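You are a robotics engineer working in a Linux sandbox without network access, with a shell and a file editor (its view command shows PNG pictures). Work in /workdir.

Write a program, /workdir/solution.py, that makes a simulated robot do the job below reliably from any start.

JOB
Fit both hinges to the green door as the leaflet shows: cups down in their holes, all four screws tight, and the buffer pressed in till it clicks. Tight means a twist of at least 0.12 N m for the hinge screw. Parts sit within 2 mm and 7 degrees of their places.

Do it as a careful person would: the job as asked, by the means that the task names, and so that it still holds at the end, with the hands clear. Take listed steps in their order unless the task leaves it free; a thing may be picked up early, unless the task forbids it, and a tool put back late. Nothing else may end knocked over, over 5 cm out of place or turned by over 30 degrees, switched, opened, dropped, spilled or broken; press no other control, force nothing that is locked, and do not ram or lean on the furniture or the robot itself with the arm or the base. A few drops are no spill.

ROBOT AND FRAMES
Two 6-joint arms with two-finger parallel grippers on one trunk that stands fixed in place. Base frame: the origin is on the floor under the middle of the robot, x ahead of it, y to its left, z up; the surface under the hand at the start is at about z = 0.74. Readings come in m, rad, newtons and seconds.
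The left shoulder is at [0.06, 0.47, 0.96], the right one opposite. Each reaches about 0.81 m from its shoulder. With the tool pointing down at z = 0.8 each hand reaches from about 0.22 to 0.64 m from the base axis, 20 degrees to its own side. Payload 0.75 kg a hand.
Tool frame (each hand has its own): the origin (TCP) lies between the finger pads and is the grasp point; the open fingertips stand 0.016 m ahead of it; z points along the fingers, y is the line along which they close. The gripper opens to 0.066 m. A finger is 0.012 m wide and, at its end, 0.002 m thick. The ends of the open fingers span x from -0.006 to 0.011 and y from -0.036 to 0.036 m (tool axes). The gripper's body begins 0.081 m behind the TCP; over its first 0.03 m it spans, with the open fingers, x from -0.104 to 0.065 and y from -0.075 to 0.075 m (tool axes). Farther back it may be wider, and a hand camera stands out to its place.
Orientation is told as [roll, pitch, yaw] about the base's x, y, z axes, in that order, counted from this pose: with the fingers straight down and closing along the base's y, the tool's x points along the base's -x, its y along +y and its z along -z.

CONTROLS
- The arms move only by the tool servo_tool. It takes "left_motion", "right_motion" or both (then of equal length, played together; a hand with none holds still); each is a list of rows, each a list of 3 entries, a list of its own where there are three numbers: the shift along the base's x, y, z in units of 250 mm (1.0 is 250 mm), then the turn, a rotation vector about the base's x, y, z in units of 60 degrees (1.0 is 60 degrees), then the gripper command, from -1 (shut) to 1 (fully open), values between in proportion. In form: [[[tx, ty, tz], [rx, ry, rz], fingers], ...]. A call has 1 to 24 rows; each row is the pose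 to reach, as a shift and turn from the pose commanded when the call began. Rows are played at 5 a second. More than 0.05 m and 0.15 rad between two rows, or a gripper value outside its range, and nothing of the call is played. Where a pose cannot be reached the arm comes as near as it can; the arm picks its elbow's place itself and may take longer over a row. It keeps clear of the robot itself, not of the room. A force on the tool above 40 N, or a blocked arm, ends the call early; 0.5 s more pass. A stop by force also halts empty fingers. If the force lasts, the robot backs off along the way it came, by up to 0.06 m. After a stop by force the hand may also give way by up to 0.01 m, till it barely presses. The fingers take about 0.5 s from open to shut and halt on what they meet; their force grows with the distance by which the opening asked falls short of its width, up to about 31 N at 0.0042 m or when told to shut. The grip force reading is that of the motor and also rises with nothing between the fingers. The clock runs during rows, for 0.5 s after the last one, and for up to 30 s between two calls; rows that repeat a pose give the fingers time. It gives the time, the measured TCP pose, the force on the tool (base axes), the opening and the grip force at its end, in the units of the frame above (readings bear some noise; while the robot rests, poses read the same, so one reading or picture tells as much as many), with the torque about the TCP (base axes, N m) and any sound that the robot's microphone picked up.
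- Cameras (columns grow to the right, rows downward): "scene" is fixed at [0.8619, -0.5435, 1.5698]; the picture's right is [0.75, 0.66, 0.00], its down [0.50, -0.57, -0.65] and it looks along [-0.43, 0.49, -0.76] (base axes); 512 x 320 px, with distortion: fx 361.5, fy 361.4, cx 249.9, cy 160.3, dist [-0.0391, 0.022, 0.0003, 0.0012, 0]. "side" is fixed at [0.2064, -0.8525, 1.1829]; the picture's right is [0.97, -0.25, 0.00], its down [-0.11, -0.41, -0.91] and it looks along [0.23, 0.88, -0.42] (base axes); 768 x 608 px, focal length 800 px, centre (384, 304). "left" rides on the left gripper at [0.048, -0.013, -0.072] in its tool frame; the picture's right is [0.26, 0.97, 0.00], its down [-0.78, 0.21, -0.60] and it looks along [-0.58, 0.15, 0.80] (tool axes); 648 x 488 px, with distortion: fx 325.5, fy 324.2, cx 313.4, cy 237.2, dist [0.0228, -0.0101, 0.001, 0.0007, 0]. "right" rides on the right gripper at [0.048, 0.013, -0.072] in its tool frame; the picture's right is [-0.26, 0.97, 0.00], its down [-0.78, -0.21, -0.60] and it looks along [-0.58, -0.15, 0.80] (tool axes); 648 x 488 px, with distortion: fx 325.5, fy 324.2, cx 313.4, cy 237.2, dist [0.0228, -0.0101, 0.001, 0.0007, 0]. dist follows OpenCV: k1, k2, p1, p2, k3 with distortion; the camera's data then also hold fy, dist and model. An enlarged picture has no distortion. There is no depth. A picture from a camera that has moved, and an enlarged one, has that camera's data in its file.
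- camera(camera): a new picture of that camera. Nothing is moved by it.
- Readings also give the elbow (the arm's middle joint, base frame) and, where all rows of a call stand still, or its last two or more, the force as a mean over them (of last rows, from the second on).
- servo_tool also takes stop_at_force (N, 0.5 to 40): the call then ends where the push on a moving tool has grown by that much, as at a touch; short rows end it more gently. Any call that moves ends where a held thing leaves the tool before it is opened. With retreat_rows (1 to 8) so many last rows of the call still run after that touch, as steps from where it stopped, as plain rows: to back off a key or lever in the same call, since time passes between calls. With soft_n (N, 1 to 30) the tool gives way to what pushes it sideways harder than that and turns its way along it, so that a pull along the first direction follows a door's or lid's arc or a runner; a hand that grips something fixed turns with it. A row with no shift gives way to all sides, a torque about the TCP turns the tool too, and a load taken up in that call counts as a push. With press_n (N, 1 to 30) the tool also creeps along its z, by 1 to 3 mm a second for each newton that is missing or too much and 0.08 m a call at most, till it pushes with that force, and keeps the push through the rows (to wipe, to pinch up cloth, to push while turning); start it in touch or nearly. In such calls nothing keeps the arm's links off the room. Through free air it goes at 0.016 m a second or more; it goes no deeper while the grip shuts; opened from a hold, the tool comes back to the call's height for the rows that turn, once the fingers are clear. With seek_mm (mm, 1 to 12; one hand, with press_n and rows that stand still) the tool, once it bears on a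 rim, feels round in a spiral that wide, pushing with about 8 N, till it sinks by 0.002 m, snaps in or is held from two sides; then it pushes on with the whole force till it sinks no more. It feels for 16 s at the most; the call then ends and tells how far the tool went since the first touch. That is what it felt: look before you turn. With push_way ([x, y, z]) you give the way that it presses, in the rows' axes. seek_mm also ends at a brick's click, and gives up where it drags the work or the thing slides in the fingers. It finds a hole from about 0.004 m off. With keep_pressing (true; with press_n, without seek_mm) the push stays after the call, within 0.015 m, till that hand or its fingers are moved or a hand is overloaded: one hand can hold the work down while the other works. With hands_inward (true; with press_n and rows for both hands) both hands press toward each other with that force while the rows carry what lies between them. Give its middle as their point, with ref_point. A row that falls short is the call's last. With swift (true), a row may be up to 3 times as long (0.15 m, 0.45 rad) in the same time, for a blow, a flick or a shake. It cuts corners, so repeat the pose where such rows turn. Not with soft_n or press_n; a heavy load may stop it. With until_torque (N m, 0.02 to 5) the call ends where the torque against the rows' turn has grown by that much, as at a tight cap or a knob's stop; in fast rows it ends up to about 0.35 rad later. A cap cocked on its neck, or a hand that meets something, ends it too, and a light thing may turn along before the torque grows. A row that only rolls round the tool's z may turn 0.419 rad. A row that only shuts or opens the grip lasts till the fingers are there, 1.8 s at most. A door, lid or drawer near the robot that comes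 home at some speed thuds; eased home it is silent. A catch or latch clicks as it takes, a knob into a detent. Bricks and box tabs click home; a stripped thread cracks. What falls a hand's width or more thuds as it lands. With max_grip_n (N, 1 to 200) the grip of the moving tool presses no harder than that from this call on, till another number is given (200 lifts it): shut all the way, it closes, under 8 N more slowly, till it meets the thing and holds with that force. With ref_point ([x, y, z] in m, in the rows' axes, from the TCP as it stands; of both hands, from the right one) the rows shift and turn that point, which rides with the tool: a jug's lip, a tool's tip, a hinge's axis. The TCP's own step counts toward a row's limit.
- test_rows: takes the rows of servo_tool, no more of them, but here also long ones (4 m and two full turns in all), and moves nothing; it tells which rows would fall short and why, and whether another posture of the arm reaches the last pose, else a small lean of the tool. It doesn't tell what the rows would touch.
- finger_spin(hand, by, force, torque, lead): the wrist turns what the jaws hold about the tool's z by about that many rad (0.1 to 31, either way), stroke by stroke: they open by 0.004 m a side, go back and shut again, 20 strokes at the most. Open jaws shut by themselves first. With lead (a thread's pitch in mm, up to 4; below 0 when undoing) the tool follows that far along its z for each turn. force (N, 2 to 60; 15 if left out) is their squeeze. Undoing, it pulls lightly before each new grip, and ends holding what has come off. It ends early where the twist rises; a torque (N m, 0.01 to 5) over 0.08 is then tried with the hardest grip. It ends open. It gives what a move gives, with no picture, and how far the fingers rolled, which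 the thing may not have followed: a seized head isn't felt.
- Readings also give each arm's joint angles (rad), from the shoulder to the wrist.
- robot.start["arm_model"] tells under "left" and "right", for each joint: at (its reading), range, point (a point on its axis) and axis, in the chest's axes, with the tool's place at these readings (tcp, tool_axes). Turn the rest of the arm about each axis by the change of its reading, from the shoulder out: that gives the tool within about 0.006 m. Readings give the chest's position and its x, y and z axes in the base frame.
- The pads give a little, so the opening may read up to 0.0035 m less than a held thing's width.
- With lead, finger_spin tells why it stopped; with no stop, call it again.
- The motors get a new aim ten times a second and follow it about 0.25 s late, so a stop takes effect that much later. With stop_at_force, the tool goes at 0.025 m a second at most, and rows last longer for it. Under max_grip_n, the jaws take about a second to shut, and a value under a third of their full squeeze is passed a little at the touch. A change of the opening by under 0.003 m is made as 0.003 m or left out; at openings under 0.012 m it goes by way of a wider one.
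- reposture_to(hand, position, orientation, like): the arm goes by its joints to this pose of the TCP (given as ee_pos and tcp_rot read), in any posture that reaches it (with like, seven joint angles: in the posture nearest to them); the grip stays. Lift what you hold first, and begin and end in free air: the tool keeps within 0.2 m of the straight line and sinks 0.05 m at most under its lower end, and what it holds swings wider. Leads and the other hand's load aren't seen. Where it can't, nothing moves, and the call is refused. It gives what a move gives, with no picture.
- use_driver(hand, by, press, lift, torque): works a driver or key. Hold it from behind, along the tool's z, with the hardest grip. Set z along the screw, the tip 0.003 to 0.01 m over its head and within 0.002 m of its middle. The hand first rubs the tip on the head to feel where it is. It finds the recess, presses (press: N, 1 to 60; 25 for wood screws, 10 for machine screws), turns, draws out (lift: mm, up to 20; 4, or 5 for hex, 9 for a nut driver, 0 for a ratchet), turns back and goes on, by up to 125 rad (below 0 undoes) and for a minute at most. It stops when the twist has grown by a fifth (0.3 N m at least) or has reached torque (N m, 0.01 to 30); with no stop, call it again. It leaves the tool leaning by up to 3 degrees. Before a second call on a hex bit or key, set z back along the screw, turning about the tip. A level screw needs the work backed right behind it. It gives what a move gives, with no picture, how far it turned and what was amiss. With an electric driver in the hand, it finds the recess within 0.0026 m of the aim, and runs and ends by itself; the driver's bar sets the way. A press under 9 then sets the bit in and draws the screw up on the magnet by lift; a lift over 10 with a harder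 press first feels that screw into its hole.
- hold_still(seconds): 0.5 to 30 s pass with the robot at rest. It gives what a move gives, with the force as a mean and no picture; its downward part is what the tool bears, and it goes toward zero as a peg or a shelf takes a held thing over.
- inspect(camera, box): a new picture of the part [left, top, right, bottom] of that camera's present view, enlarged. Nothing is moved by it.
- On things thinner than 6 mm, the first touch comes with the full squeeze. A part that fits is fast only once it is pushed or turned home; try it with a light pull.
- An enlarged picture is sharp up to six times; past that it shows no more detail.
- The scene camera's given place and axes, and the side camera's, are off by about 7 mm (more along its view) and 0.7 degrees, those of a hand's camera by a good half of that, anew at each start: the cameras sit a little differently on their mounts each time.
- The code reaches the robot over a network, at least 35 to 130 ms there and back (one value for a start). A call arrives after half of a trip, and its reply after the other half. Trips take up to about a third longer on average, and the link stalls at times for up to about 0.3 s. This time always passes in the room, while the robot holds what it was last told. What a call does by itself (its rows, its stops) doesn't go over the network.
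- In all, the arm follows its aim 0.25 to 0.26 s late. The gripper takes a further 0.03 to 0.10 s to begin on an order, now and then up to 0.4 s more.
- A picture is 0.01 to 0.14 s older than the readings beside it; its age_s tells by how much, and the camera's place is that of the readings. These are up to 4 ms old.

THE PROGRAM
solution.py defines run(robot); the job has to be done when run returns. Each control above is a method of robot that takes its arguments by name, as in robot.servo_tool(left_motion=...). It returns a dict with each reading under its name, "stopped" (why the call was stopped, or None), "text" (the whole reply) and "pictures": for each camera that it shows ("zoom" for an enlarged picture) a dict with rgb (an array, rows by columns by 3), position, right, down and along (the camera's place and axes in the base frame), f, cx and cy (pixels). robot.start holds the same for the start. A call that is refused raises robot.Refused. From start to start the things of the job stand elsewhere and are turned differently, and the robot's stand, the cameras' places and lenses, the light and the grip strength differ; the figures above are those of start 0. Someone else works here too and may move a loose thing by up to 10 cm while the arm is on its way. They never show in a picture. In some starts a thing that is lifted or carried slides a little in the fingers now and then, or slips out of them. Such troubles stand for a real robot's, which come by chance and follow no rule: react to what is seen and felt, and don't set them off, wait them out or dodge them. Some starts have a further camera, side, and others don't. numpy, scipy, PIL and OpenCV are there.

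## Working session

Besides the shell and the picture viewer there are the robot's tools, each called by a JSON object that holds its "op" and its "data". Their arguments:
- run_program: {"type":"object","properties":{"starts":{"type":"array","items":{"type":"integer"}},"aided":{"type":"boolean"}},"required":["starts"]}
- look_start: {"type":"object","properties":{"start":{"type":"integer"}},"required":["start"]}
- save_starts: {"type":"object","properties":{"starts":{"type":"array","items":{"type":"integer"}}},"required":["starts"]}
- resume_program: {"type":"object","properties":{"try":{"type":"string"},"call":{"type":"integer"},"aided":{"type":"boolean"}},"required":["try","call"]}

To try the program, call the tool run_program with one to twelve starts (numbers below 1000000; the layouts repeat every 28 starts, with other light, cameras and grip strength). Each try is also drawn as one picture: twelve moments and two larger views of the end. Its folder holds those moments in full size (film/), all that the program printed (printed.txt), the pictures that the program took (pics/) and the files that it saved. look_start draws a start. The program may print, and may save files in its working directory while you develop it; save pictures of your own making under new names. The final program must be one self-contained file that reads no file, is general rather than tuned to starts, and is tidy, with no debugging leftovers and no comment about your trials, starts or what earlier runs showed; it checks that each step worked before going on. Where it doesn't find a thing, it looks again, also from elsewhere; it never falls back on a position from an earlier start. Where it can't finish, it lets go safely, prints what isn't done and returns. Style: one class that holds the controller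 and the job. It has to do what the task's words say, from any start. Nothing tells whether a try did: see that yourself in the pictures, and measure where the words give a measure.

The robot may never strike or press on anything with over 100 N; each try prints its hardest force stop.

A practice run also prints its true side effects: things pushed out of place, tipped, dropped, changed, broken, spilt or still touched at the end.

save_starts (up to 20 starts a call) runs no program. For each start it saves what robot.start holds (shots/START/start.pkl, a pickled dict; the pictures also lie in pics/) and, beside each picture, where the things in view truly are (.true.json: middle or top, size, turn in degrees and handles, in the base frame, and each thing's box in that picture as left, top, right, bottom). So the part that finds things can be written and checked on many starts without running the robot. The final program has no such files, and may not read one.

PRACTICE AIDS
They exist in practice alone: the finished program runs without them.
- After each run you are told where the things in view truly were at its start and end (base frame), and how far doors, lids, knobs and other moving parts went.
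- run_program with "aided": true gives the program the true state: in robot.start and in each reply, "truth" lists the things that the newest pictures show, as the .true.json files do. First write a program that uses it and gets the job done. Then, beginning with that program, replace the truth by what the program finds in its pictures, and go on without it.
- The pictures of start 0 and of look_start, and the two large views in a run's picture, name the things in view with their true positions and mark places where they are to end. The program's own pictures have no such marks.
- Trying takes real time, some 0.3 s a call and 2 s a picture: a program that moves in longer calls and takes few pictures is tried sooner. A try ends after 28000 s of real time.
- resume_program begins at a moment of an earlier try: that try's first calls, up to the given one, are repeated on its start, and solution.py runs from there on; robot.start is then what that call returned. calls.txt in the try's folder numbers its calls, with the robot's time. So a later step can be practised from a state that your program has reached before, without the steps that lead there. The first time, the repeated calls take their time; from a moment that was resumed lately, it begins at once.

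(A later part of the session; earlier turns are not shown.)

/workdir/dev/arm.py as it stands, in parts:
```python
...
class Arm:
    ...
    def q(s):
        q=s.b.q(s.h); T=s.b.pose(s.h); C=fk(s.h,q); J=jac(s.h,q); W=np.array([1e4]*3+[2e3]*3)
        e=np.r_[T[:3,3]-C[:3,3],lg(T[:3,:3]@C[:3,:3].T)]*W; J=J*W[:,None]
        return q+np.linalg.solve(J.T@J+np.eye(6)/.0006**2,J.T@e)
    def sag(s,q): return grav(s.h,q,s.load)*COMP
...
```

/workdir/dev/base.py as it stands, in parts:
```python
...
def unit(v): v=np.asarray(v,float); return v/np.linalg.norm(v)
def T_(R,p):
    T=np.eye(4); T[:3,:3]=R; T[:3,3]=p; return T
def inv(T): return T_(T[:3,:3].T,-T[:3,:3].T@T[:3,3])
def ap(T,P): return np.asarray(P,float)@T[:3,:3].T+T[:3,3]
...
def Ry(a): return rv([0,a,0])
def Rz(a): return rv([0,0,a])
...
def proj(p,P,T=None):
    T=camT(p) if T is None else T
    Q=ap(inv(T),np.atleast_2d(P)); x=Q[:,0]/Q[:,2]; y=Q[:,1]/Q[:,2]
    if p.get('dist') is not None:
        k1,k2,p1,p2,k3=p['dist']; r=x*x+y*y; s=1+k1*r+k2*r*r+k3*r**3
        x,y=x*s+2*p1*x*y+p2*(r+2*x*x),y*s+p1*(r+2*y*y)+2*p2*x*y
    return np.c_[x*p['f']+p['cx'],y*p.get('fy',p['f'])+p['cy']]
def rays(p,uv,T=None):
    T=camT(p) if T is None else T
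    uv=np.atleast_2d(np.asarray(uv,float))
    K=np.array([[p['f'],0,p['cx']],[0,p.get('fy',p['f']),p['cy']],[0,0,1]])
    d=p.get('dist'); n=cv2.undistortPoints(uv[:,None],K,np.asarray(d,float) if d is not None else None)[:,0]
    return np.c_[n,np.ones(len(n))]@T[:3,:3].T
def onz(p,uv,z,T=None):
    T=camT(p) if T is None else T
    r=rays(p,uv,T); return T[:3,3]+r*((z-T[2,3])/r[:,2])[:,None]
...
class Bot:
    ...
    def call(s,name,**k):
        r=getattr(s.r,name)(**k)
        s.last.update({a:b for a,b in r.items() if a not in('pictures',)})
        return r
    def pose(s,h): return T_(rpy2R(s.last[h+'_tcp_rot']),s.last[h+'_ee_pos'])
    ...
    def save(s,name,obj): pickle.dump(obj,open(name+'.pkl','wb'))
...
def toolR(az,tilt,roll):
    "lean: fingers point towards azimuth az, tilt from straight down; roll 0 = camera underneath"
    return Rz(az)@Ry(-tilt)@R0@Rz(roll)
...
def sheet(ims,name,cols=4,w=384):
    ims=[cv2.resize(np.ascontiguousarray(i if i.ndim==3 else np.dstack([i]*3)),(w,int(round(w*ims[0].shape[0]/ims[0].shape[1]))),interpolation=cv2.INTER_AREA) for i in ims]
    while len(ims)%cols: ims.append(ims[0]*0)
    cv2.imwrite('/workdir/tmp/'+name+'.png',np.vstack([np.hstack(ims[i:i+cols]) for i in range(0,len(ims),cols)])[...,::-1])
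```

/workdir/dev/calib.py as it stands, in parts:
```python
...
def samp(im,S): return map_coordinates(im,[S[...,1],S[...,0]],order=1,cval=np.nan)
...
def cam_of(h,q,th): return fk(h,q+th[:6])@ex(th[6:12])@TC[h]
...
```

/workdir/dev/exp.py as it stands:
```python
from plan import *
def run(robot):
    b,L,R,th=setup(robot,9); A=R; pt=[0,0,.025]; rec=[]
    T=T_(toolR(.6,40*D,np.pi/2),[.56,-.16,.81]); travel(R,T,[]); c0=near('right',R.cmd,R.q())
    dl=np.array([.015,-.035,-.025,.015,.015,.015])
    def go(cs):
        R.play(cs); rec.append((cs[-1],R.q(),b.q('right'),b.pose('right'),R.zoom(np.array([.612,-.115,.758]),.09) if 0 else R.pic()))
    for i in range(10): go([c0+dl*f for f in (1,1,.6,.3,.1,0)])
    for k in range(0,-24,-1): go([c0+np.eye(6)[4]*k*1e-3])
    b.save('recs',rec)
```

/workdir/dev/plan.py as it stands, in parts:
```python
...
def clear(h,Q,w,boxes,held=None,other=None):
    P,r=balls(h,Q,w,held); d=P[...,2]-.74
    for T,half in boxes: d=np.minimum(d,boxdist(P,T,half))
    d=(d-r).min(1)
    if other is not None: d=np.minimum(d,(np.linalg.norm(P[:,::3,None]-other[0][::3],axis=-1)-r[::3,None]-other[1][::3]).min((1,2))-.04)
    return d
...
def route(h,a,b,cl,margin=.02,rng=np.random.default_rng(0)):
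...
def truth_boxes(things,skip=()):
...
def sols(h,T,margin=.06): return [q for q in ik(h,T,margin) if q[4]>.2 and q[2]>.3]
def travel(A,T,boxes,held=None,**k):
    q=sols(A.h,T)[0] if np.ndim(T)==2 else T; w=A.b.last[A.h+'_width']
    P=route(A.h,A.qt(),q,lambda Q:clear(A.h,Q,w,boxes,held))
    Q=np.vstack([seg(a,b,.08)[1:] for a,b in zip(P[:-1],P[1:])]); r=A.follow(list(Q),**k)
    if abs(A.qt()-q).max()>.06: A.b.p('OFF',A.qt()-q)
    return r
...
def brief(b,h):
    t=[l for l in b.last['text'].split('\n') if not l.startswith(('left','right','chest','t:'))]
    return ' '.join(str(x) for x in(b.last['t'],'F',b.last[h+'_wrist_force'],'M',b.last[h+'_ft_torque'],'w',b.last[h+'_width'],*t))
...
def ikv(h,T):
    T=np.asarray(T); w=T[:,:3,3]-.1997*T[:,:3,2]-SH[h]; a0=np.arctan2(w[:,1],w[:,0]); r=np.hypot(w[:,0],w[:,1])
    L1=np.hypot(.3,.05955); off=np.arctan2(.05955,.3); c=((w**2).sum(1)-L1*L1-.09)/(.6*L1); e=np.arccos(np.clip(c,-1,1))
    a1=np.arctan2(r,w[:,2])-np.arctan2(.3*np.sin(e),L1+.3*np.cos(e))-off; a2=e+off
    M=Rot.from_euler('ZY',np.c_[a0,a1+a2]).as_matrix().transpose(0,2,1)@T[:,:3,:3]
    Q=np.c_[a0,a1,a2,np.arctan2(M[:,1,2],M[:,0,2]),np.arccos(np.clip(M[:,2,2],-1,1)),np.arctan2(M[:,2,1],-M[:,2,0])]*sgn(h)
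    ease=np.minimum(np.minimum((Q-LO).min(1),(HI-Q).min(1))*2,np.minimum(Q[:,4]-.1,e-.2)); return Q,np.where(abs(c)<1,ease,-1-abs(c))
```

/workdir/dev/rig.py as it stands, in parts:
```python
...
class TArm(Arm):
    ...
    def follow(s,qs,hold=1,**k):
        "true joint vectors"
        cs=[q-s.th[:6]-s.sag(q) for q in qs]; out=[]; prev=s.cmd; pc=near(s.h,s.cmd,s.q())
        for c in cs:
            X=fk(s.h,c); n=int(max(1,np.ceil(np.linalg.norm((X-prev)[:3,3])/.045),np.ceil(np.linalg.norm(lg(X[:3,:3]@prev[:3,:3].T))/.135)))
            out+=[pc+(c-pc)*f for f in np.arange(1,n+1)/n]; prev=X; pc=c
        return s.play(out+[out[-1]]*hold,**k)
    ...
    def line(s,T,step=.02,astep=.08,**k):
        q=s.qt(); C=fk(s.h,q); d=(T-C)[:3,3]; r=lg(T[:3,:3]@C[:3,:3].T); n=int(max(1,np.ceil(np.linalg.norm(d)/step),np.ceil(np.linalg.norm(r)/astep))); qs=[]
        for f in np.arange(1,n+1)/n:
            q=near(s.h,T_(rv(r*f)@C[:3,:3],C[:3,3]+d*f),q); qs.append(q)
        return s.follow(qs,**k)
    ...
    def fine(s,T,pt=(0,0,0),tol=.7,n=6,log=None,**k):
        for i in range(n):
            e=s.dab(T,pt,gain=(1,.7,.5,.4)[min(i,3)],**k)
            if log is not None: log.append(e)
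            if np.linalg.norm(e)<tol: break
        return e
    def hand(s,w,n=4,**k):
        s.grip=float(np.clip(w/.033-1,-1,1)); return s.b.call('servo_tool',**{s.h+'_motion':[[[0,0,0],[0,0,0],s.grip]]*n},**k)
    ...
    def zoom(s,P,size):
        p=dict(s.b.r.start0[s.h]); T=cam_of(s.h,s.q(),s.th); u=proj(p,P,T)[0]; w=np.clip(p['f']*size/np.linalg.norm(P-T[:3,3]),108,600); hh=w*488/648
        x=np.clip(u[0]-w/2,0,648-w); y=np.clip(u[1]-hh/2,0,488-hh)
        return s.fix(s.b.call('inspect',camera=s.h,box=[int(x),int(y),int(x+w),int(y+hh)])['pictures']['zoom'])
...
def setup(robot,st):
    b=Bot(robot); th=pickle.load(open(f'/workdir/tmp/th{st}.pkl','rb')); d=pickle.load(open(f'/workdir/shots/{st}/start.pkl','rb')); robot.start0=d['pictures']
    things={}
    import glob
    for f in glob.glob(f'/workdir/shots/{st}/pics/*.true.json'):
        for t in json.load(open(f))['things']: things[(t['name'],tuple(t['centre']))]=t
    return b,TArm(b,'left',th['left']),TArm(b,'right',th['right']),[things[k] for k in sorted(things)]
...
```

```bash
cd /workdir/dev; cat > t1.py <<'E'
from plan import *
import glob,sys
R=pickle.load(open(sorted(glob.glob('../runs/*/recs.pkl'))[-1],'rb')); p0=R[0][4]; P=np.array([[.612,-.115,.758]]); u0=proj(p0,P,p0['T'])[0]; print(u0, np.linalg.norm(P-p0['T'][:3,3]))
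g0=p0['rgb'].mean(2).astype('f4'); x,y=u0.astype(int); tpl=g0[y-45:y+45,x-45:x+45]
for c,q,qr,T,p in R:
    W=np.array([[1,0,x-45],[0,1,y-45]],'f4'); _,W=cv2.findTransformECC(tpl,p['rgb'].mean(2).astype('f4'),W,cv2.MOTION_EUCLIDEAN,(3,100,1e-6),None,5)
    sh=W@[45,45,1]-[x,y]; th=pickle.load(open('../tmp/th9.pkl','rb'))['right']
    print('seen',sh,'cam',proj(p,P,p['T'])[0]-u0,'raw',proj(p,P,cam_of('right',qr,th))[0]-u0,'pose-fk',(T-fk('right',qr))[:3,3]*1e3,'q4',round((q-R[0][0])[4]*1e3,1))
sheet([R[0][4]['rgb']],'a',1,500)
E
python3 t1.py
```

```text
Traceback (most recent call last):
  File "/workdir/dev/t1.py", line 3, in <module>
    R=pickle.load(open(sorted(glob.glob('../runs/*/recs.pkl'))[-1],'rb')); p0=R[0][4]; P=np.array([[.612,-.115,.758]]); u0=proj(p0,P,p0['T'])[0]; print(u0, np.linalg.norm(P-p0['T'][:3,3]))
                                                                                                                                     ~~^^^^^
TypeError: 'float' object is not subscriptable
```

```bash
cd /workdir; sed -i 's/toolR(.6,40\*D,np.pi\/2),\[.56,-.16,.81\]/toolR(.6,20*D,0),[.5,-.19,.81]/' dev/exp.py; cd dev; python3 -c "
from plan import *
print(ikv('right',[T_(toolR(.6,20*D,0),[.5,-.19,.81])]))"
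```

```text
(array([[ 0.56,  0.58,  1.64,  0.02,  0.57, -0.06]]), array([0.47]))
```

{"op": "run_program", "data": {"starts": [9], "aided": true}}

```text
start 9: the program ran to its end; ended at 42 s after 69 calls; force stops 0; side effects: none; picture: runs/023_start9/film.png
truly, at the start (base frame, m): concealed hinge middle [0.367, 0.286, 0.783], turned 100.0 degrees; concealed hinge middle [0.511, 0.436, 0.783], turned 157.0 degrees; hinge screw middle [0.469, -0.432, 0.744], turned 95.0 degrees; hinge screw middle [0.402, -0.437, 0.744], turned -177.0 degrees; hinge screw middle [0.335, -0.115, 0.744], turned 168.0 degrees; hinge screw middle [0.513, -0.386, 0.744], turned -54.0 degrees; door buffer middle [0.421, -0.222, 0.748], turned 171.0 degrees; screw block middle [0.445, -0.3, 0.749], turned -90.0 degrees; electric cross screwdriver middle [0.675, -0.316, 0.899], turned -84.0 degrees; way bar (green end pushed in: it drives in; red: o middle [0.67, -0.316, 0.848], slid to 0.005 (shut -0.005, open 0.005); wall unit door middle [0.505, 0.0, 0.749], turned -90.0 degrees; cross screwdriver middle [0.684, -0.399, 0.841], turned -84.0 degrees; electric cross screwdriver shaft middle [0.676, -0.316, 0.795], turned to -0.0 degrees (shut 0.0, open 360.0); tool block middle [0.68, -0.358, 0.775], turned -84.0 degrees
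truly, at the end (base frame, m): concealed hinge middle [0.367, 0.286, 0.783], turned 100.0 degrees; concealed hinge middle [0.511, 0.436, 0.783], turned 157.0 degrees; hinge screw middle [0.469, -0.432, 0.744], turned 95.0 degrees; hinge screw middle [0.402, -0.437, 0.744], turned -177.0 degrees; hinge screw middle [0.335, -0.115, 0.744], turned 168.0 degrees; hinge screw middle [0.513, -0.386, 0.744], turned -54.0 degrees; door buffer middle [0.421, -0.222, 0.748], turned 171.0 degrees; screw block middle [0.445, -0.3, 0.749], turned -90.0 degrees; wall unit door middle [0.505, 0.0, 0.749], turned -90.0 degrees; way bar (green end pushed in: it drives in; red: o middle [0.67, -0.316, 0.848], slid to 0.005 (shut -0.005, open 0.005); electric cross screwdriver shaft middle [0.676, -0.316, 0.795], turned to -0.0 degrees (shut 0.0, open 360.0); electric cross screwdriver middle [0.675, -0.316, 0.899], turned -84.0 degrees; tool block middle [0.68, -0.358, 0.775], turned -84.0 degrees; cross screwdriver middle [0.684, -0.399, 0.841], turned -84.0 degrees; leaflet middle [0.845, 0.07, 0.873], turned -88.0 degrees
truly, parts that move: way bar (green end pushed in: it drives in; red: o slides from -5 (shut) to 5 (open) mm: 5 at the start, 5 to 5 on the way, 5 at the end; electric cross screwdriver shaft turns from 0 (shut) to 360 (open) degrees: -0 at the start, -0 to -0 on the way, -0 at the end
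```

```bash
cd /workdir/dev; python3 t1.py
```

```text
[337.3  259.12] 0.23054812000842403
seen [-0.   -0.01] cam [0. 0.] raw [ 0.28 -2.3 ] pose-fk [-0.44  0.41 -0.8 ] q4 2.7
seen [ 0.44 -0.77] cam [ 0.22 -1.03] raw [ 0.3  -1.45] pose-fk [ 0.11  0.23 -0.41] q4 1.0
seen [ 1.92 -2.53] cam [ 1.74 -2.55] raw [ 2.48 -1.91] pose-fk [0.38 0.38 0.39] q4 0.7
seen [ 2.27 -1.91] cam [ 1.86 -2.18] raw [ 1.65 -2.36] pose-fk [ 0.37 -0.34 -0.34] q4 4.6
seen [ 2.92 -3.32] cam [ 2.81 -3.21] raw [ 3.23 -2.8 ] pose-fk [0.24 0.2  0.13] q4 -4.5
seen [2.63 0.41] cam [2.44 0.37] raw [2.2  0.11] pose-fk [-0.03 -0.06  0.04] q4 1.1
seen [-0.89 -2.59] cam [-0.86 -2.64] raw [ 0.03 -2.6 ] pose-fk [-0.3   0.55  0.3 ] q4 -1.2
seen [ 0.83 -3.06] cam [ 0.58 -3.29] raw [ 0.88 -3.93] pose-fk [-0.32  0.21 -0.54] q4 7.5
seen [ 2.35 -1.76] cam [ 2.28 -1.75] raw [ 3.48 -1.47] pose-fk [0.36 0.52 0.5 ] q4 1.9
seen [ 1.01 -1.87] cam [ 0.74 -2.14] raw [-0.16 -3.33] pose-fk [ 0.15 -0.4  -0.37] q4 1.1
seen [ 1.35 -0.89] cam [ 1.09 -1.28] raw [ 0.31 -0.63] pose-fk [ 0.31 -0.63  0.03] q4 2.6
seen [2.08 2.07] cam [1.87 1.99] raw [0.78 2.07] pose-fk [ 0.46 -0.47 -0.19] q4 4.7
seen [2.22 2.19] cam [1.94 2.03] raw [2.91 1.7 ] pose-fk [-0.11  0.42 -0.19] q4 4.7
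seen [2.45 2.34] cam [2.14 2.25] raw [3.23 3.59] pose-fk [0.14 0.48 0.77] q4 4.7
seen [2.89 3.09] cam [2.79 2.87] raw [3.31 4.  ] pose-fk [0.1  0.28 0.63] q4 5.6
seen [3.08 3.56] cam [2.97 3.47] raw [3.31 4.  ] pose-fk [-0.    0.18  0.53] q4 6.5
seen [3.11 3.58] cam [3.07 3.41] raw [3.31 4.  ] pose-fk [-0.    0.08  0.33] q4 6.3
seen [3.52 4.82] cam [3.27 4.94] raw [3.69 4.91] pose-fk [-0.    0.15  0.16] q4 5.6
seen [3.58 4.71] cam [3.35 4.82] raw [3.36 3.27] pose-fk [-0.51 -0.25 -0.46] q4 6.1
seen [3.59 4.55] cam [3.37 4.51] raw [3.14 3.3 ] pose-fk [-0.29 -0.34 -0.46] q4 6.1
seen [3.51 3.4 ] cam [3.38 3.21] raw [3.21 2.87] pose-fk [ 0.05 -0.04 -0.13] q4 5.3
seen [3.61 3.34] cam [3.49 3.18] raw [3.21 2.87] pose-fk [ 0.25 -0.04 -0.13] q4 5.2
seen [3.67 3.24] cam [3.53 3.15] raw [3.21 2.87] pose-fk [ 0.35 -0.04 -0.13] q4 5.2
seen [2.94 2.78] cam [2.69 2.57] raw [2.98 2.01] pose-fk [ 0.1   0.19 -0.16] q4 3.2
seen [3.08 2.74] cam [2.92 2.63] raw [2.98 2.01] pose-fk [ 0.1   0.09 -0.16] q4 3.2
seen [ 2.43 -0.83] cam [ 2.02 -1.66] raw [2.4  0.42] pose-fk [-0.13 -0.12 -0.54] q4 -0.6
seen [ 2.4  -2.92] cam [ 2.24 -3.2 ] raw [ 2.09 -3.77] pose-fk [ 0.3   0.05 -0.54] q4 -11.2
seen [ 2.56 -2.77] cam [ 2.22 -3.07] raw [ 2.09 -3.77] pose-fk [ 0.3  -0.05 -0.64] q4 -11.3
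seen [ 2.72 -2.59] cam [ 2.42 -2.9 ] raw [ 2.09 -3.77] pose-fk [ 0.3  -0.15 -0.74] q4 -11.4
seen [ 2.8  -2.45] cam [ 2.49 -2.72] raw [ 2.09 -3.77] pose-fk [ 0.3  -0.25 -0.84] q4 -11.5
seen [ 2.95 -2.3 ] cam [ 2.68 -2.54] raw [ 2.43 -1.86] pose-fk [ 0.45 -0.09  0.12] q4 -11.5
seen [ 3.32 -1.51] cam [ 2.92 -1.66] raw [ 4.43 -1.38] pose-fk [-0.11  0.61  0.06] q4 -9.5
seen [ 3.37 -1.22] cam [ 3.07 -1.27] raw [ 4.43 -1.38] pose-fk [-0.21  0.51  0.06] q4 -9.0
seen [ 3.47 -1.33] cam [ 3.19 -1.51] raw [ 4.51 -0.97] pose-fk [0.05 0.61 0.13] q4 -8.5
```

```bash
cd /workdir
sed -i 's/np.eye(6)\/.0006\*\*2/np.eye(6)\/.002**2/' dev/arm.py
cat > dev/see.py <<'E'
from plan import *
def lathe(*prof,n=24):
    a=np.arange(n)*2*np.pi/n; return np.array([[r*np.cos(t),r*np.sin(t),z] for r,z in prof for t in a])*1e-3
SCREW=[lathe((2.2,0),(2.9,.9),(2.9,13)),lathe((5.5,13),(5.5,15.8),(4.3,17))]
BUFFER=[lathe((3.3,0),(4,1),(4,10)),lathe((8,10),(8,17),(6,20))]
def outline(p,T,model,gap=4):
    hulls=[]; out=[]
    for V in model:
        u=proj(p,ap(T,V),p['T']); i=cv2.convexHull(u.astype('f4'),returnPoints=False)[:,0]; a=u[i]; d=np.roll(a,-1,0)-a; l=np.linalg.norm(d,axis=1)+1e-9
        n=np.c_[d[:,1],-d[:,0]]/l[:,None]; hulls.append((n,(n*a).sum(1))); c=np.r_[0,np.cumsum(l)]; s=np.arange(gap/2,c[-1],max(gap,c[-1]/150)); k=np.searchsorted(c,s)-1; f=((s-c[k])/l[k])[:,None]
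        out.append((V[i][k]*(1-f)+V[np.roll(i,-1)][k]*f,a[k]+d[k]*f,n[k]))
    keep=[np.all([((u+2*n)@m.T-c).max(1)>0 for m,c in hulls],0) for _,u,n in out]
    return [np.vstack([o[j][k] for o,k in zip(out,keep)]) for j in range(3)]
def brass(p):
    if 'brass' not in p: f=cv2.GaussianBlur(p['rgb'].astype('f4'),(0,0),1.); p['brass']=(f[...,1]-f[...,2])/(f[...,1]+f[...,2]+12)
    return p['brass']
def crest(G,s):
    d=np.nan_to_num(G[:,:-4]-G[:,4:],nan=-9); k=d[:,1:-1].argmax(1)+1; i=np.arange(len(k)); a,b,c=d[i,k-1],d[i,k],d[i,k+1]
    return s[k+2]+(s[1]-s[0])*np.clip(.5*(a-c)/np.minimum(a-2*b+c,-1e-9),-1,1),b
def snap(pics,T,model,feat,sd,F=None,ws=(.003,.0015,.0007,.0004),least=.04):
    "sd: prior of turn and shift in frame F"
    F=T_(np.eye(3),ap(T,np.vstack(model).mean(0))) if F is None else F; at=lambda x:F@ex(x)@inv(F)@T; x=np.zeros(6); W=1/np.asarray(sd,float)
    for w in ws:
        E=[]; tot=0
        for p in pics:
            k=p['f']/np.linalg.norm(F[:3,3]-p['T'][:3,3]); P,u,n=outline(p,at(x),model); wp=max(w*k,2); s=np.arange(-wp-2,wp+2.1,1.)*(1 if wp>4 else .7)
            off,b=crest(samp(feat(p),u[:,None]+s[None,:,None]*n[:,None]),s); ok=b>least; tot+=len(ok); E.append((p,P[ok],(u+n*off[:,None])[ok],n[ok],k))
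        f=lambda x:np.concatenate([((proj(p,ap(at(x),P),p['T'])-e)*n).sum(1)/k for p,P,e,n,k in E])
        for it in range(4):
            r=f(x); J=np.array([(f(x+1e-6*d)-r)/1e-6 for d in np.eye(6)]).T; wt=1/(1+(r/(w*(1,.6,.4,.3)[it]))**2)**2/.0006**2
            x=x-np.linalg.solve(J.T@(J*wt[:,None])+np.diag(W**2),J.T@(wt*r)+W**2*x)
    return at(x),(abs(r)<.0003).sum()/max(tot,1)
def paint(p,T,model):
    m=np.zeros(p['rgb'].shape[:2],'u1')
    for V in model: cv2.fillConvexPoly(m,cv2.convexHull(proj(p,ap(T,V),p['T']).round().astype('i4')),1)
    return m
def lying(c,az,z=.74):
    "screw with its middle over c, tip pointing to az"
    R=Rz(az)@Ry(-76.7*D); return T_(R,np.r_[c[:2],z+.0043]-R[:,2]*.0085)
def find_screw(pics,c,z=.74):
    p=pics[0]; f=brass(p); m=f>np.median(f)+.15; n,lab,st,cen=cv2.connectedComponentsWithStats(m.astype('u1')); u=proj(p,np.r_[c[:2],z+.004],p['T'])[0]
    k=1+np.argmax(st[1:,4]/(60+np.linalg.norm(cen[1:]-u,axis=1))); m=lab==k; c=onz(p,cen[k],z+.0047,p['T'])[0]
    T=max((lying(c+.001*np.array([np.cos(a),np.sin(a),0]),a,z) for a in np.arange(0,360,10)*D),key=lambda T:(paint(p,T,SCREW)*(m*2.-1)).sum())
    return snap(pics,T,SCREW,brass,[.01,.01,.3,.005,.005,.0001 if len(pics)<2 else .002])
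def draw(p,T,model):
    im=p['rgb'].copy()
    for u in outline(p,T,model)[1]: cv2.circle(im,tuple(u.round().astype(int).tolist()),1,(255,0,0),-1)
    return im
E
cd dev; cat > t1.py <<'E'
from see import *
P=pickle.load(open('../tmp/P011.pkl','rb')); ims=[]
for S in([18],[19],[20],[18,19,20]):
    t=time.time(); T,s=find_screw([P[i] for i in S],[.469,-.432]); print(ap(T,[0,0,.0085])*1e3,np.arctan2(-T[1,2],-T[0,2])/D,np.arccos(T[2,2])/D,s,time.time()-t); ims+=[draw(P[i],T,SCREW) for i in S]
sheet(ims,'a',3,520)
E
python3 t1.py; ls -la ../tmp/a.png
```

```text
[ 468.19 -430.01  744.3 ] 45.216476900747594 76.64832980681136 1.0 0.07146692276000977
[ 468.13 -430.34  744.3 ] 45.90826003581462 76.75017273843902 0.8309859154929577 0.07044005393981934
[ 468.33 -430.89  744.3 ] 44.81865593046725 76.64859423638404 0.9626168224299065 0.062224626541137695
[ 468.06 -430.01  744.76] 45.3099678921331 76.69799397993272 0.7818471337579618 0.06072497367858887
-rw-r--r-- 1 agent agent 1531661 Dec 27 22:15 ../tmp/a.png
```

View /workdir/tmp/a.png

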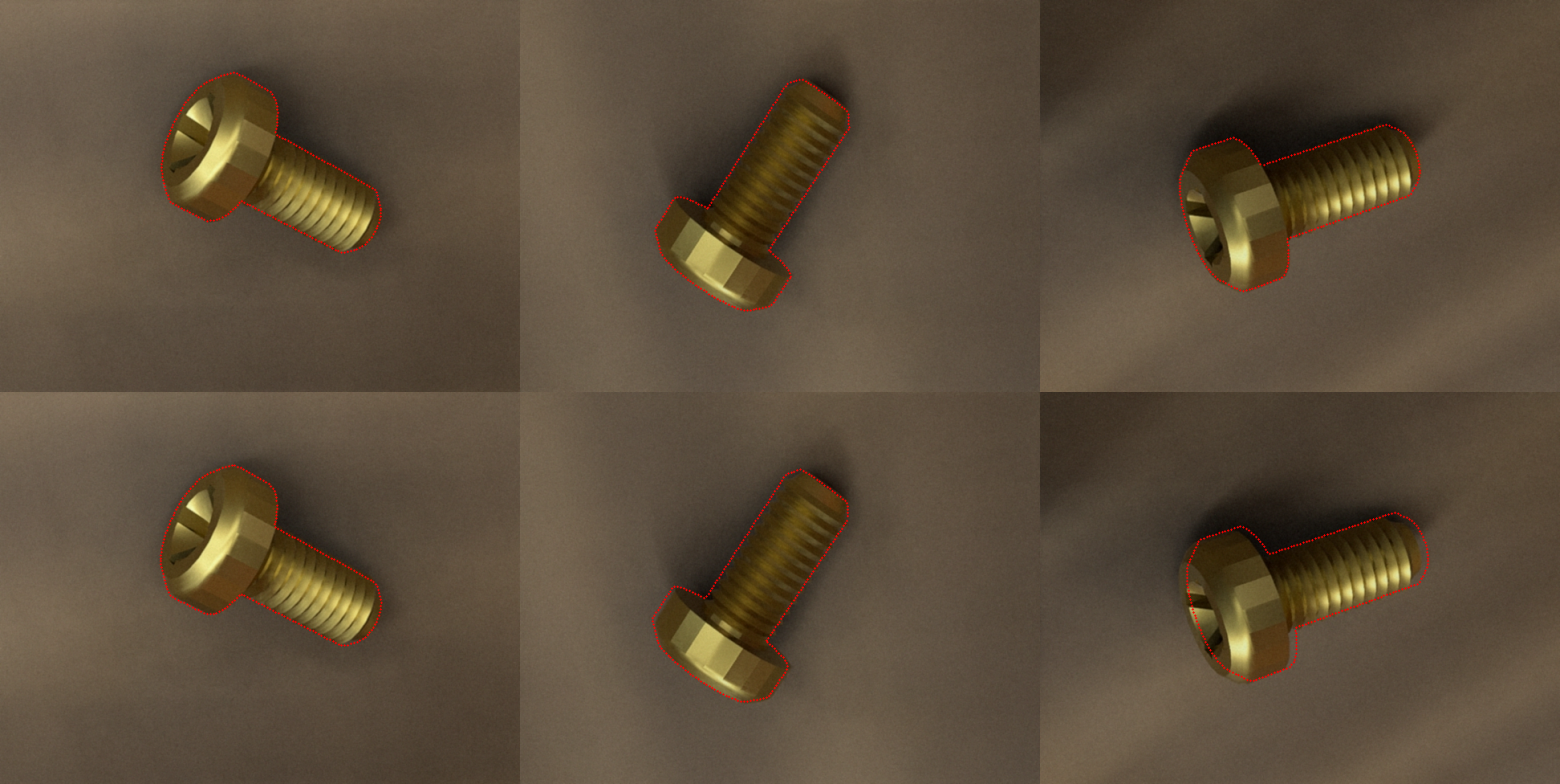

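```bash
cd /workdir/dev; cat > t1.py <<'E'
from see import *
P=pickle.load(open('../runs/015_start9/pics.pkl','rb')); p=P[6]; print(p['rgb'].shape)
tip=np.array([-.1095,0.0,.032]); T0=pickle.load(open('../runs/013_start9/pics.pkl','rb'))[3]['tool']; tip=ap(inv(T0),[.675,-.316,.827]); print(tip*1e3)
for p,uv in((P[6],np.array([977-780,455-294])*648/390),(P[0],np.array([200,123])*648/390)):
    r=unit(rays(p,uv,p['T'])[0]); o=p['T'][:3,3]; X=ap(p['tool'],tip); print(ap(inv(p['tool']),o+r*((X-o)@r))*1e3, proj(p,X,p['T']),uv)
T,s=find_screw([P[0]],[.469,-.432]); print(ap(T,[0,0,.017]),s)
E
python3 t1.py
```

```text
(488, 648, 3)
[-114.61    1.84   29.85]
[-116.07    1.46   27.39] [[326.13 245.82]] [327.32 267.51]
[-115.96    1.8    27.63] [[327.25 174.06]] [332.31 204.37]
[ 0.46 -0.43  0.75] 1.0
```

```bash
cd /workdir; cat > dev/exp.py <<'E'
from see import *
def run(robot):
    b,L,R,th=setup(robot,9); out=[]; boxes=truth_boxes(th,skip=[(.675,-.316)]); R.load=.35; R.cmd=fk('right',R.q()-R.sag(R.q()))
    T0=R.T(); tip=np.array([-.116,.0016,.0275]); t=71
    def at(P,az): Rm=Rz(az)@Ry(-t*D)@Rz(174*D)@T0[:3,:3]; return T_(Rm,np.array(P)-Rm@tip)
    held=np.array([np.r_[ap(inv(T0),[.675,-.316,.827+z]),r] for z,r in((0,.003),(.03,.003),(.06,.004),(.1,.022),(.14,.022),(.2,.022))])
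    S=lying([.4682,-.4304],45*D); R.up(.04)
    def goal(d): az=np.arctan2(-S[1,2],-S[0,2]); u=Rz(az)@Ry(-t*D)@[0,0,1]; return at(ap(S,[0,0,.017])+u*d,az),-u
    G,way=goal(.02); G[2,3]+=.02; travel(R,G,boxes,held)
    for k in range(4):
        G,way=goal(.014); b.p(R.fine(G,tip,way=way,n=4)); p=R.zoom(S[:3,3],.06); S,s=find_screw([p],ap(S,[0,0,.0085])); b.p('screw',ap(S,[0,0,.0085])*1e3,s); out.append(draw(p,S,SCREW))
        G,way=goal(.003); b.p(R.fine(G,tip,way=way,n=5)); 
        G,way=goal(0); b.p('in',R.dab(G,tip,way=way,deep=.005,lift=.003)); out.append(R.zoom(S[:3,3],.06)['rgb'])
        R.line(goal(.02)[0],step=.005); out.append(R.zoom(S[:3,3],.06)['rgb'])
    sheet(out,'a',6,260)
E
rm -f tmp/a.png
```

```text
(no output)
```

{"op": "resume_program", "data": {"try": "013_start9", "call": 27, "aided": true}}

```text
start 9: the program ran to its end; ended at 99 s after 48 calls; force stops 0; side effects: dr tools power is still touched; picture: runs/024_start9/film.png
truly, at the start (base frame, m): concealed hinge middle [0.367, 0.286, 0.783], turned 100.0 degrees; concealed hinge middle [0.511, 0.436, 0.783], turned 157.0 degrees; hinge screw middle [0.469, -0.432, 0.744], turned 95.0 degrees; hinge screw middle [0.402, -0.437, 0.744], turned -177.0 degrees; hinge screw middle [0.335, -0.115, 0.744], turned 168.0 degrees; hinge screw middle [0.513, -0.386, 0.744], turned -54.0 degrees; door buffer middle [0.421, -0.222, 0.748], turned 171.0 degrees; screw block middle [0.445, -0.3, 0.749], turned -90.0 degrees; electric cross screwdriver middle [0.675, -0.316, 0.899], turned -84.0 degrees; way bar (green end pushed in: it drives in; red: o middle [0.67, -0.316, 0.848], slid to 0.005 (shut -0.005, open 0.005); wall unit door middle [0.505, 0.0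, 0.749], turned -90.0 degrees; cross screwdriver middle [0.684, -0.399, 0.841], turned -84.0 degrees; electric cross screwdriver shaft middle [0.676, -0.316, 0.795], turned to -0.0 degrees (shut 0.0, open 360.0); tool block middle [0.68, -0.358, 0.775], turned -84.0 degrees
truly, at the end (base frame, m): concealed hinge middle [0.367, 0.286, 0.783], turned 100.0 degrees; concealed hinge middle [0.511, 0.436, 0.783], turned 157.0 degrees; hinge screw middle [0.481, -0.417, 0.744], turned 89.0 degrees; hinge screw middle [0.402, -0.437, 0.744], turned -177.0 degrees; hinge screw middle [0.335, -0.115, 0.744], turned 168.0 degrees; hinge screw middle [0.513, -0.386, 0.744], turned -54.0 degrees; door buffer middle [0.421, -0.222, 0.748], turned 171.0 degrees; way bar (green end pushed in: it drives in; red: o middle [0.39, -0.494, 0.795], slid to 0.005 (shut -0.005, open 0.005); electric cross screwdriver middle [0.352, -0.527, 0.802], turned 130.0 degrees; electric cross screwdriver shaft middle [0.428, -0.461, 0.777], turned to 0.3 degrees (shut 0.0, open 360.0); screw block middle [0.445, -0.3, 0.749], turned -90.0 degrees; cross screwdriver middle [0.684, -0.399, 0.841], turned -84.0 degrees; tool block middle [0.68, -0.358, 0.775], turned -84.0 degrees; wall unit door middle [0.505, 0.0, 0.749], turned -90.0 degrees
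truly, parts that move: way bar (green end pushed in: it drives in; red: o slides from -5 (shut) to 5 (open) mm: 5 at the start, 5 to 5 on the way, 5 at the end; electric cross screwdriver shaft turns from 0 (shut) to 360 (open) degrees: -0 at the start, -0 to 0.4 on the way, 0.3 at the end
```

```bash
cd /workdir; cat $(ls -d runs/* | tail -1)/log.txt; ls -la tmp/a.png
```

```text
[ 0.71  0.28 -0.67]
screw [ 467.66 -428.61  744.3 ] 1.0
[-0.06 -0.39 -0.37]
in [ 2.81  3.47 -1.59]
[ 1.   -0.71  0.39]
screw [ 471.73 -423.16  744.3 ] 1.0
[ 0.15 -0.54 -0.11]
in [ 2.98  2.46 -1.86]
[-0.44 -0.41  0.29]
screw [ 475.58 -418.52  744.3 ] 1.0
[0.18 0.5  1.56]
in [ 2.21  3.38 -2.18]
[-0.86  0.1  -1.21]
screw [ 479.51 -413.73  744.3 ] 0.9807692307692307
[ 0.15  0.36 -0.32]
in [ 4.38  2.36 -1.09]
-rw-r--r-- 1 agent agent 748461 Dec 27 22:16 tmp/a.png
```

View /workdir/tmp/a.png

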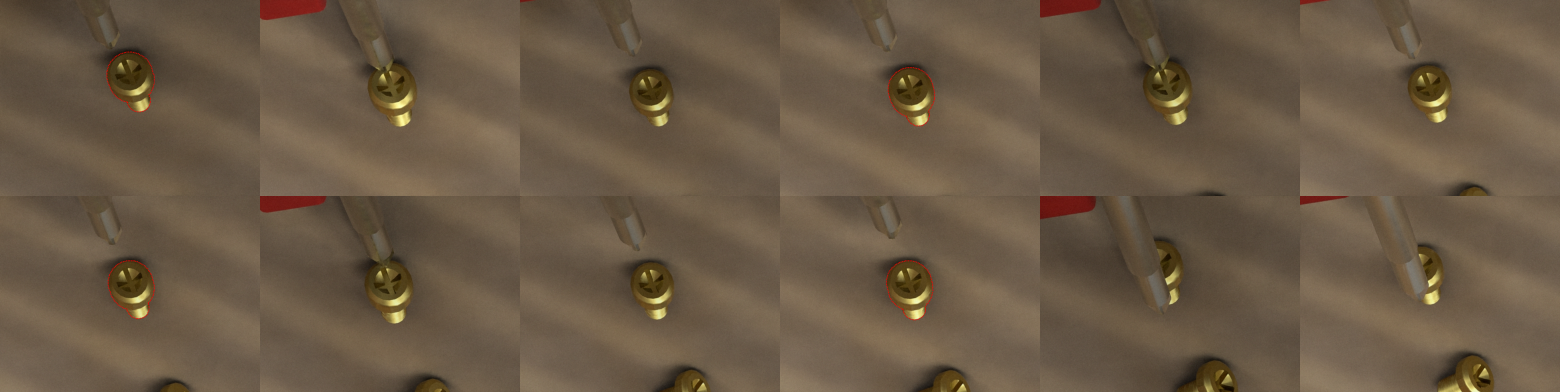

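```bash
cd /workdir
cat >> dev/see.py <<'E'
def dark(p):
    if 'dark' not in p: p['dark']=-np.log(cv2.GaussianBlur(p['rgb'].astype('f4').mean(2),(0,0),1.)+25)
    return p['dark']
def find_hole(p,P,r): return snap([p],T_(np.eye(3),P),[lathe((r,0))],dark,[1e-5,1e-5,1e-5,.004,.004,1e-5],least=.08)
def pinch(S,tilt,zh=.0145,at=(.0035,0,.013)):
    R=toolR(np.arctan2(-S[1,2],-S[0,2]),tilt,np.pi); return T_(R,ap(S,[0,0,zh])-R@at)
def upright(M,P,az):
    "tool pose that stands the held thing (M in tool) on P, fingers pointing to az"
    a=M[:3,2]; n=np.cross(a,[0,0,1]); R=rv(unit(n)*np.arccos(a[2])); R=Rz(az-np.arctan2(R[1,2],R[0,2]))@R; return T_(R,np.asarray(P)-R@M[:3,3])
E
cat > dev/exp.py <<'E'
from see import *
def run(robot):
    b,L,R,th=setup(robot,9); out=[]; boxes=truth_boxes(th,skip=[(.469,-.432)])
    S=lying([.4682,-.4304],45*D); tp=[.0035,0,.013]; R.hand(.026,3)
    G=pinch(S,40*D); G[2,3]+=.025; travel(R,G,boxes)
    p=R.zoom(S[:3,3],.05); S,s=find_screw([p],ap(S,[0,0,.0085])); out.append(draw(p,S,SCREW)); G=pinch(S,40*D); b.p(ap(S,[0,0,.0085])*1e3,s)
    H=G.copy(); H[2,3]+=.004; R.line(H); b.p(R.fine(H,tp,n=3)); b.p(R.dab(G,tp,deep=.002),brief(b,'right'))
    p=R.zoom(S[:3,3],.05); out.append(draw(p,S,SCREW)); R.hand(0,5); b.p(brief(b,'right')); M=inv(R.T())@S
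    R.up(.04); p=R.zoom(ap(R.T(),M[:3,3]),.04); X,s=snap([p],p['tool']@M,SCREW,brass,[.1,.1,.1,.002,.002,.002]); out.append(draw(p,X,SCREW)); M2=inv(p['tool'])@X; b.p(M,M2[:3]*[1,1,1,1e3],s); M=M2
    b.save('M',M)
    P=np.array([.6026,-.1388,.758]); G=upright(M,P+[0,0,.02],.6); travel(R,G,boxes); p=R.zoom(P+[0,0,.01],.06); Hh,s=find_hole(p,P,2.6); b.p(Hh[:3,3]*1e3,s); out.append(draw(p,Hh,[lathe((2.6,0))]))
    sheet(out,'a',4,390)
E
rm -f tmp/a.png; cd dev; python3 -c "
from see import *
S=lying([.4682,-.4304],45*D); G=pinch(S,40*D); M=inv(G)@S
print(ikv('right',[G,upright(M,[.6026,-.1388,.758],.6)]))"
```

```text
(array([[-0.2 ,  0.54,  2.24,  1.68,  0.57,  0.58],
       [ 0.54,  0.85,  1.33,  0.12,  0.33, -0.16]]), array([0.47, 0.23]))
```

{"op": "run_program", "data": {"starts": [9], "aided": true}}

```text
start 9: the program ran to its end; ended at 20 s after 14 calls; force stops 0; side effects: none; picture: runs/025_start9/film.png
truly, at the start (base frame, m): concealed hinge middle [0.367, 0.286, 0.783], turned 100.0 degrees; concealed hinge middle [0.511, 0.436, 0.783], turned 157.0 degrees; hinge screw middle [0.469, -0.432, 0.744], turned 95.0 degrees; hinge screw middle [0.402, -0.437, 0.744], turned -177.0 degrees; hinge screw middle [0.335, -0.115, 0.744], turned 168.0 degrees; hinge screw middle [0.513, -0.386, 0.744], turned -54.0 degrees; door buffer middle [0.421, -0.222, 0.748], turned 171.0 degrees; screw block middle [0.445, -0.3, 0.749], turned -90.0 degrees; electric cross screwdriver middle [0.675, -0.316, 0.899], turned -84.0 degrees; way bar (green end pushed in: it drives in; red: o middle [0.67, -0.316, 0.848], slid to 0.005 (shut -0.005, open 0.005); wall unit door middle [0.505, 0.0, 0.749], turned -90.0 degrees; cross screwdriver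 middle [0.684, -0.399, 0.841], turned -84.0 degrees; electric cross screwdriver shaft middle [0.676, -0.316, 0.795], turned to -0.0 degrees (shut 0.0, open 360.0); tool block middle [0.68, -0.358, 0.775], turned -84.0 degrees
truly, at the end (base frame, m): concealed hinge middle [0.367, 0.286, 0.783], turned 100.0 degrees; concealed hinge middle [0.511, 0.436, 0.783], turned 157.0 degrees; hinge screw middle [0.526, -0.386, 0.744], turned 10.0 degrees; hinge screw middle [0.402, -0.437, 0.744], turned -177.0 degrees; hinge screw middle [0.335, -0.115, 0.744], turned 168.0 degrees; hinge screw middle [0.513, -0.386, 0.744], turned -54.0 degrees; door buffer middle [0.421, -0.222, 0.748], turned 171.0 degrees; cross screwdriver middle [0.684, -0.399, 0.841], turned -84.0 degrees; screw block middle [0.445, -0.3, 0.749], turned -90.0 degrees; tool block middle [0.68, -0.358, 0.775], turned -84.0 degrees; way bar (green end pushed in: it drives in; red: o middle [0.67, -0.316, 0.848], slid to 0.005 (shut -0.005, open 0.005); electric cross screwdriver shaft middle [0.676, -0.316, 0.795], turned to -0.0 degrees (shut 0.0, open 360.0); electric cross screwdriver middle [0.675, -0.316, 0.899], turned -84.0 degrees; wall unit door middle [0.505, 0.0, 0.749], turned -90.0 degrees
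truly, parts that move: way bar (green end pushed in: it drives in; red: o slides from -5 (shut) to 5 (open) mm: 5 at the start, 5 to 5 on the way, 5 at the end; electric cross screwdriver shaft turns from 0 (shut) to 360 (open) degrees: -0 at the start, -0 to -0 on the way, -0 at the end
```

```bash
cd /workdir; cat $(ls -d runs/* | tail -1)/log.txt; ls -la tmp/a.png
```

```text
[ 467.52 -430.91  744.3 ] 0.9415204678362573
[-0.13 -0.01  0.23]
[-0.53 -1.16  1.74] 14.2 F [-12.5, -4.1, 17.7] M [0.02, 0.07, -0.06] w 0.0261
16.1 F [-5.2, 0.2, 11.2] M [0.06, 0.04, 0.02] w 0.0094
[[ 0.81  0.   -0.58  0.01]
 [ 0.   -1.    0.   -0.  ]
 [-0.58 -0.   -0.81  0.03]
 [ 0.    0.    0.    1.  ]] [[ 0.8  -0.   -0.6  11.39]
 [-0.01 -1.   -0.    0.28]
 [-0.6   0.01 -0.8  26.55]] 0.7314814814814815
STOP stopped in row 8 (right hand): the held thing left the tool; the commanded pose is now the measured one
OFF [-0.64 -0.4   0.69  1.16  0.14  0.73]
[ 602.6 -138.8  758. ] 0.0
-rw-r--r-- 1 agent agent 587536 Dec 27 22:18 tmp/a.png
```

View /workdir/tmp/a.png

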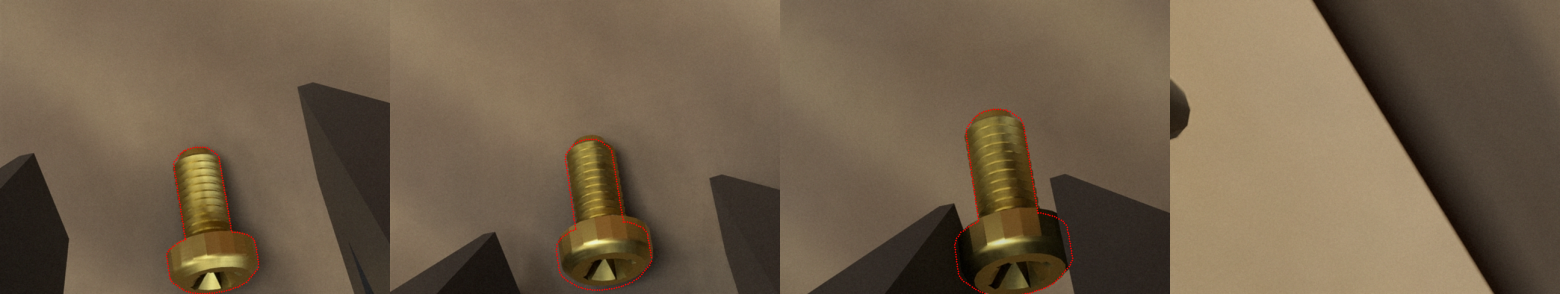

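```bash
cd /workdir; cat runs/025_start9/calls.txt; cat runs/025_start9/printed.txt
```

```text
1 1.4 s servo_tool
2 6.8 s servo_tool
3 8.0 s servo_tool
4 8.0 s inspect
5 9.3 s servo_tool
6 10.8 s servo_tool
7 12.4 s servo_tool
8 14.2 s servo_tool
9 14.2 s inspect
10 16.1 s servo_tool
11 17.4 s servo_tool
12 17.5 s inspect
13 19.6 s servo_tool
14 19.6 s inspect
```

```bash
cd /workdir; cat > dev/exp.py <<'E'
from see import *
def run(robot):
    b,L,R,th=setup(robot,9); out=[]; boxes=truth_boxes(th,skip=[(.469,-.432)]); M=pickle.load(open('/workdir/runs/025_start9/M.pkl','rb'))
    def look():
        p=R.zoom(ap(R.T(),M[:3,3]),.04); X,s=snap([p],p['tool']@M,SCREW,brass,[.1,.1,.1,.002,.002,.002]); out.append(draw(p,X,SCREW)); M2=inv(p['tool'])@X; b.p(M2[:3,3]*1e3,M2[:3,2],s,brief(b,'right'))
    look(); b.call('hold_still',seconds=4); look()
    P=np.array([.6026,-.1388,.758]); G=upright(M,P+[0,0,.02],.6); q=sols('right',G)[0]
    W=route('right',R.qt(),q,lambda Q:clear('right',Q,.01,boxes)); b.p(W); Q=np.vstack([seg(a,c,.04)[1:] for a,c in zip(W[:-1],W[1:])])
    for k in range(0,len(Q),8): R.follow(list(Q[k:k+8])); look()
    sheet(out,'a',6,260)
E
rm -f tmp/a.png
```

```text
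(no output)
```

{"op": "resume_program", "data": {"try": "025_start9", "call": 12, "aided": true}}

```text
start 9: the program ran to its end; ended at 36 s after 15 calls; force stops 0; side effects: none; picture: runs/026_start9/film.png
truly, at the start (base frame, m): concealed hinge middle [0.367, 0.286, 0.783], turned 100.0 degrees; concealed hinge middle [0.511, 0.436, 0.783], turned 157.0 degrees; hinge screw middle [0.469, -0.432, 0.744], turned 95.0 degrees; hinge screw middle [0.402, -0.437, 0.744], turned -177.0 degrees; hinge screw middle [0.335, -0.115, 0.744], turned 168.0 degrees; hinge screw middle [0.513, -0.386, 0.744], turned -54.0 degrees; door buffer middle [0.421, -0.222, 0.748], turned 171.0 degrees; screw block middle [0.445, -0.3, 0.749], turned -90.0 degrees; electric cross screwdriver middle [0.675, -0.316, 0.899], turned -84.0 degrees; way bar (green end pushed in: it drives in; red: o middle [0.67, -0.316, 0.848], slid to 0.005 (shut -0.005, open 0.005); wall unit door middle [0.505, 0.0, 0.749], turned -90.0 degrees; cross screwdriver middle [0.684, -0.399, 0.841], turned -84.0 degrees; electric cross screwdriver shaft middle [0.676, -0.316, 0.795], turned to -0.0 degrees (shut 0.0, open 360.0); tool block middle [0.68, -0.358, 0.775], turned -84.0 degrees
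truly, at the end (base frame, m): concealed hinge middle [0.367, 0.286, 0.783], turned 100.0 degrees; concealed hinge middle [0.511, 0.436, 0.783], turned 157.0 degrees; hinge screw middle [0.511, -0.426, 0.744], turned 32.0 degrees; hinge screw middle [0.402, -0.437, 0.744], turned -177.0 degrees; hinge screw middle [0.335, -0.115, 0.744], turned 168.0 degrees; hinge screw middle [0.513, -0.386, 0.744], turned -54.0 degrees; door buffer middle [0.421, -0.222, 0.748], turned 171.0 degrees; way bar (green end pushed in: it drives in; red: o middle [0.67, -0.316, 0.848], slid to 0.005 (shut -0.005, open 0.005); electric cross screwdriver shaft middle [0.676, -0.316, 0.795], turned to -0.0 degrees (shut 0.0, open 360.0); wall unit door middle [0.505, 0.0, 0.749], turned -90.0 degrees; electric cross screwdriver middle [0.675, -0.316, 0.899], turned -84.0 degrees; tool block middle [0.68, -0.358, 0.775], turned -84.0 degrees; screw block middle [0.445, -0.3, 0.749], turned -90.0 degrees; cross screwdriver middle [0.684, -0.399, 0.841], turned -84.0 degrees; leaflet middle [0.845, 0.07, 0.873], turned -88.0 degrees
truly, parts that move: way bar (green end pushed in: it drives in; red: o slides from -5 (shut) to 5 (open) mm: 5 at the start, 5 to 5 on the way, 5 at the end; electric cross screwdriver shaft turns from 0 (shut) to 360 (open) degrees: -0 at the start, -0 to -0 on the way, -0 at the end
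```

```bash
cd /workdir; cat $(ls -d runs/* | tail -1)/log.txt; ls -la tmp/a.png
```

```text
[11.42  0.21 26.38] [-0.58  0.02 -0.82] 0.5787037037037037 17.5 F [2.6, -1.0, -2.1] M [-0.04, 0.01, -0.04] w 0.0094 5.36 times; it has an f, cx and cy of its own
[11.4  0.2 26.4] [-0.58  0.02 -0.82] 0.5740740740740741 22.2 F [1.5, 0.2, -1.6] M [-0.05, 0.0, -0.02] w 0.0094 5.36 times; it has an f, cx and cy of its own
[array([-0.21,  0.42,  2.25,  1.51,  0.59,  0.76]), array([0.26, 0.24, 1.36, 0.5 , 0.25, 0.05]), array([ 0.53,  0.8 ,  1.34,  0.11,  0.37, -0.16])]
STOP stopped in row 7 (right hand): the held thing left the tool; the commanded pose is now the measured one
[10.64  2.66 26.65] [-0.61  0.02 -0.8 ] 0.0514018691588785 24.4 F [-1.6, -0.8, -2.0] M [0.04, 0.04, -0.01] w 0.0 5.36 times; it has an f, cx and cy of its own
[10.38  2.48 26.5 ] [-0.61  0.03 -0.79] 0.06018518518518518 27.1 F [-0.7, -0.7, -2.3] M [0.02, 0.01, 0.01] w 0.0 5.36 times; it has an f, cx and cy of its own
[10.23  2.26 26.22] [-0.61  0.02 -0.79] 0.037037037037037035 29.5 F [0.7, 0.4, -0.5] M [0.01, 0.06, 0.05] w 0.0 5.36 times; it has an f, cx and cy of its own
[10.48  1.49 26.29] [-0.61  0.02 -0.79] 0.032407407407407406 32.0 F [-4.3, -2.2, -0.7] M [-0.01, -0.07, 0.02] w 0.0 5.36 times; it has an f, cx and cy of its own
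[ 9.75  1.93 25.99] [-0.61  0.02 -0.79] 0.06944444444444445 34.5 F [-3.5, -2.1, 0.4] M [0.0, 0.08, -0.03] w 0.0 5.36 times; it has an f, cx and cy of its own
[10.73  2.56 26.67] [-0.61  0.02 -0.8 ] 0.04186046511627907 35.7 F [-2.8, -1.3, 0.6] M [0.04, -0.01, -0.01] w 0.0 5.36 times; it has an f, cx and cy of its own
-rw-r--r-- 1 agent agent 527531 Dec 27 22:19 tmp/a.png
```

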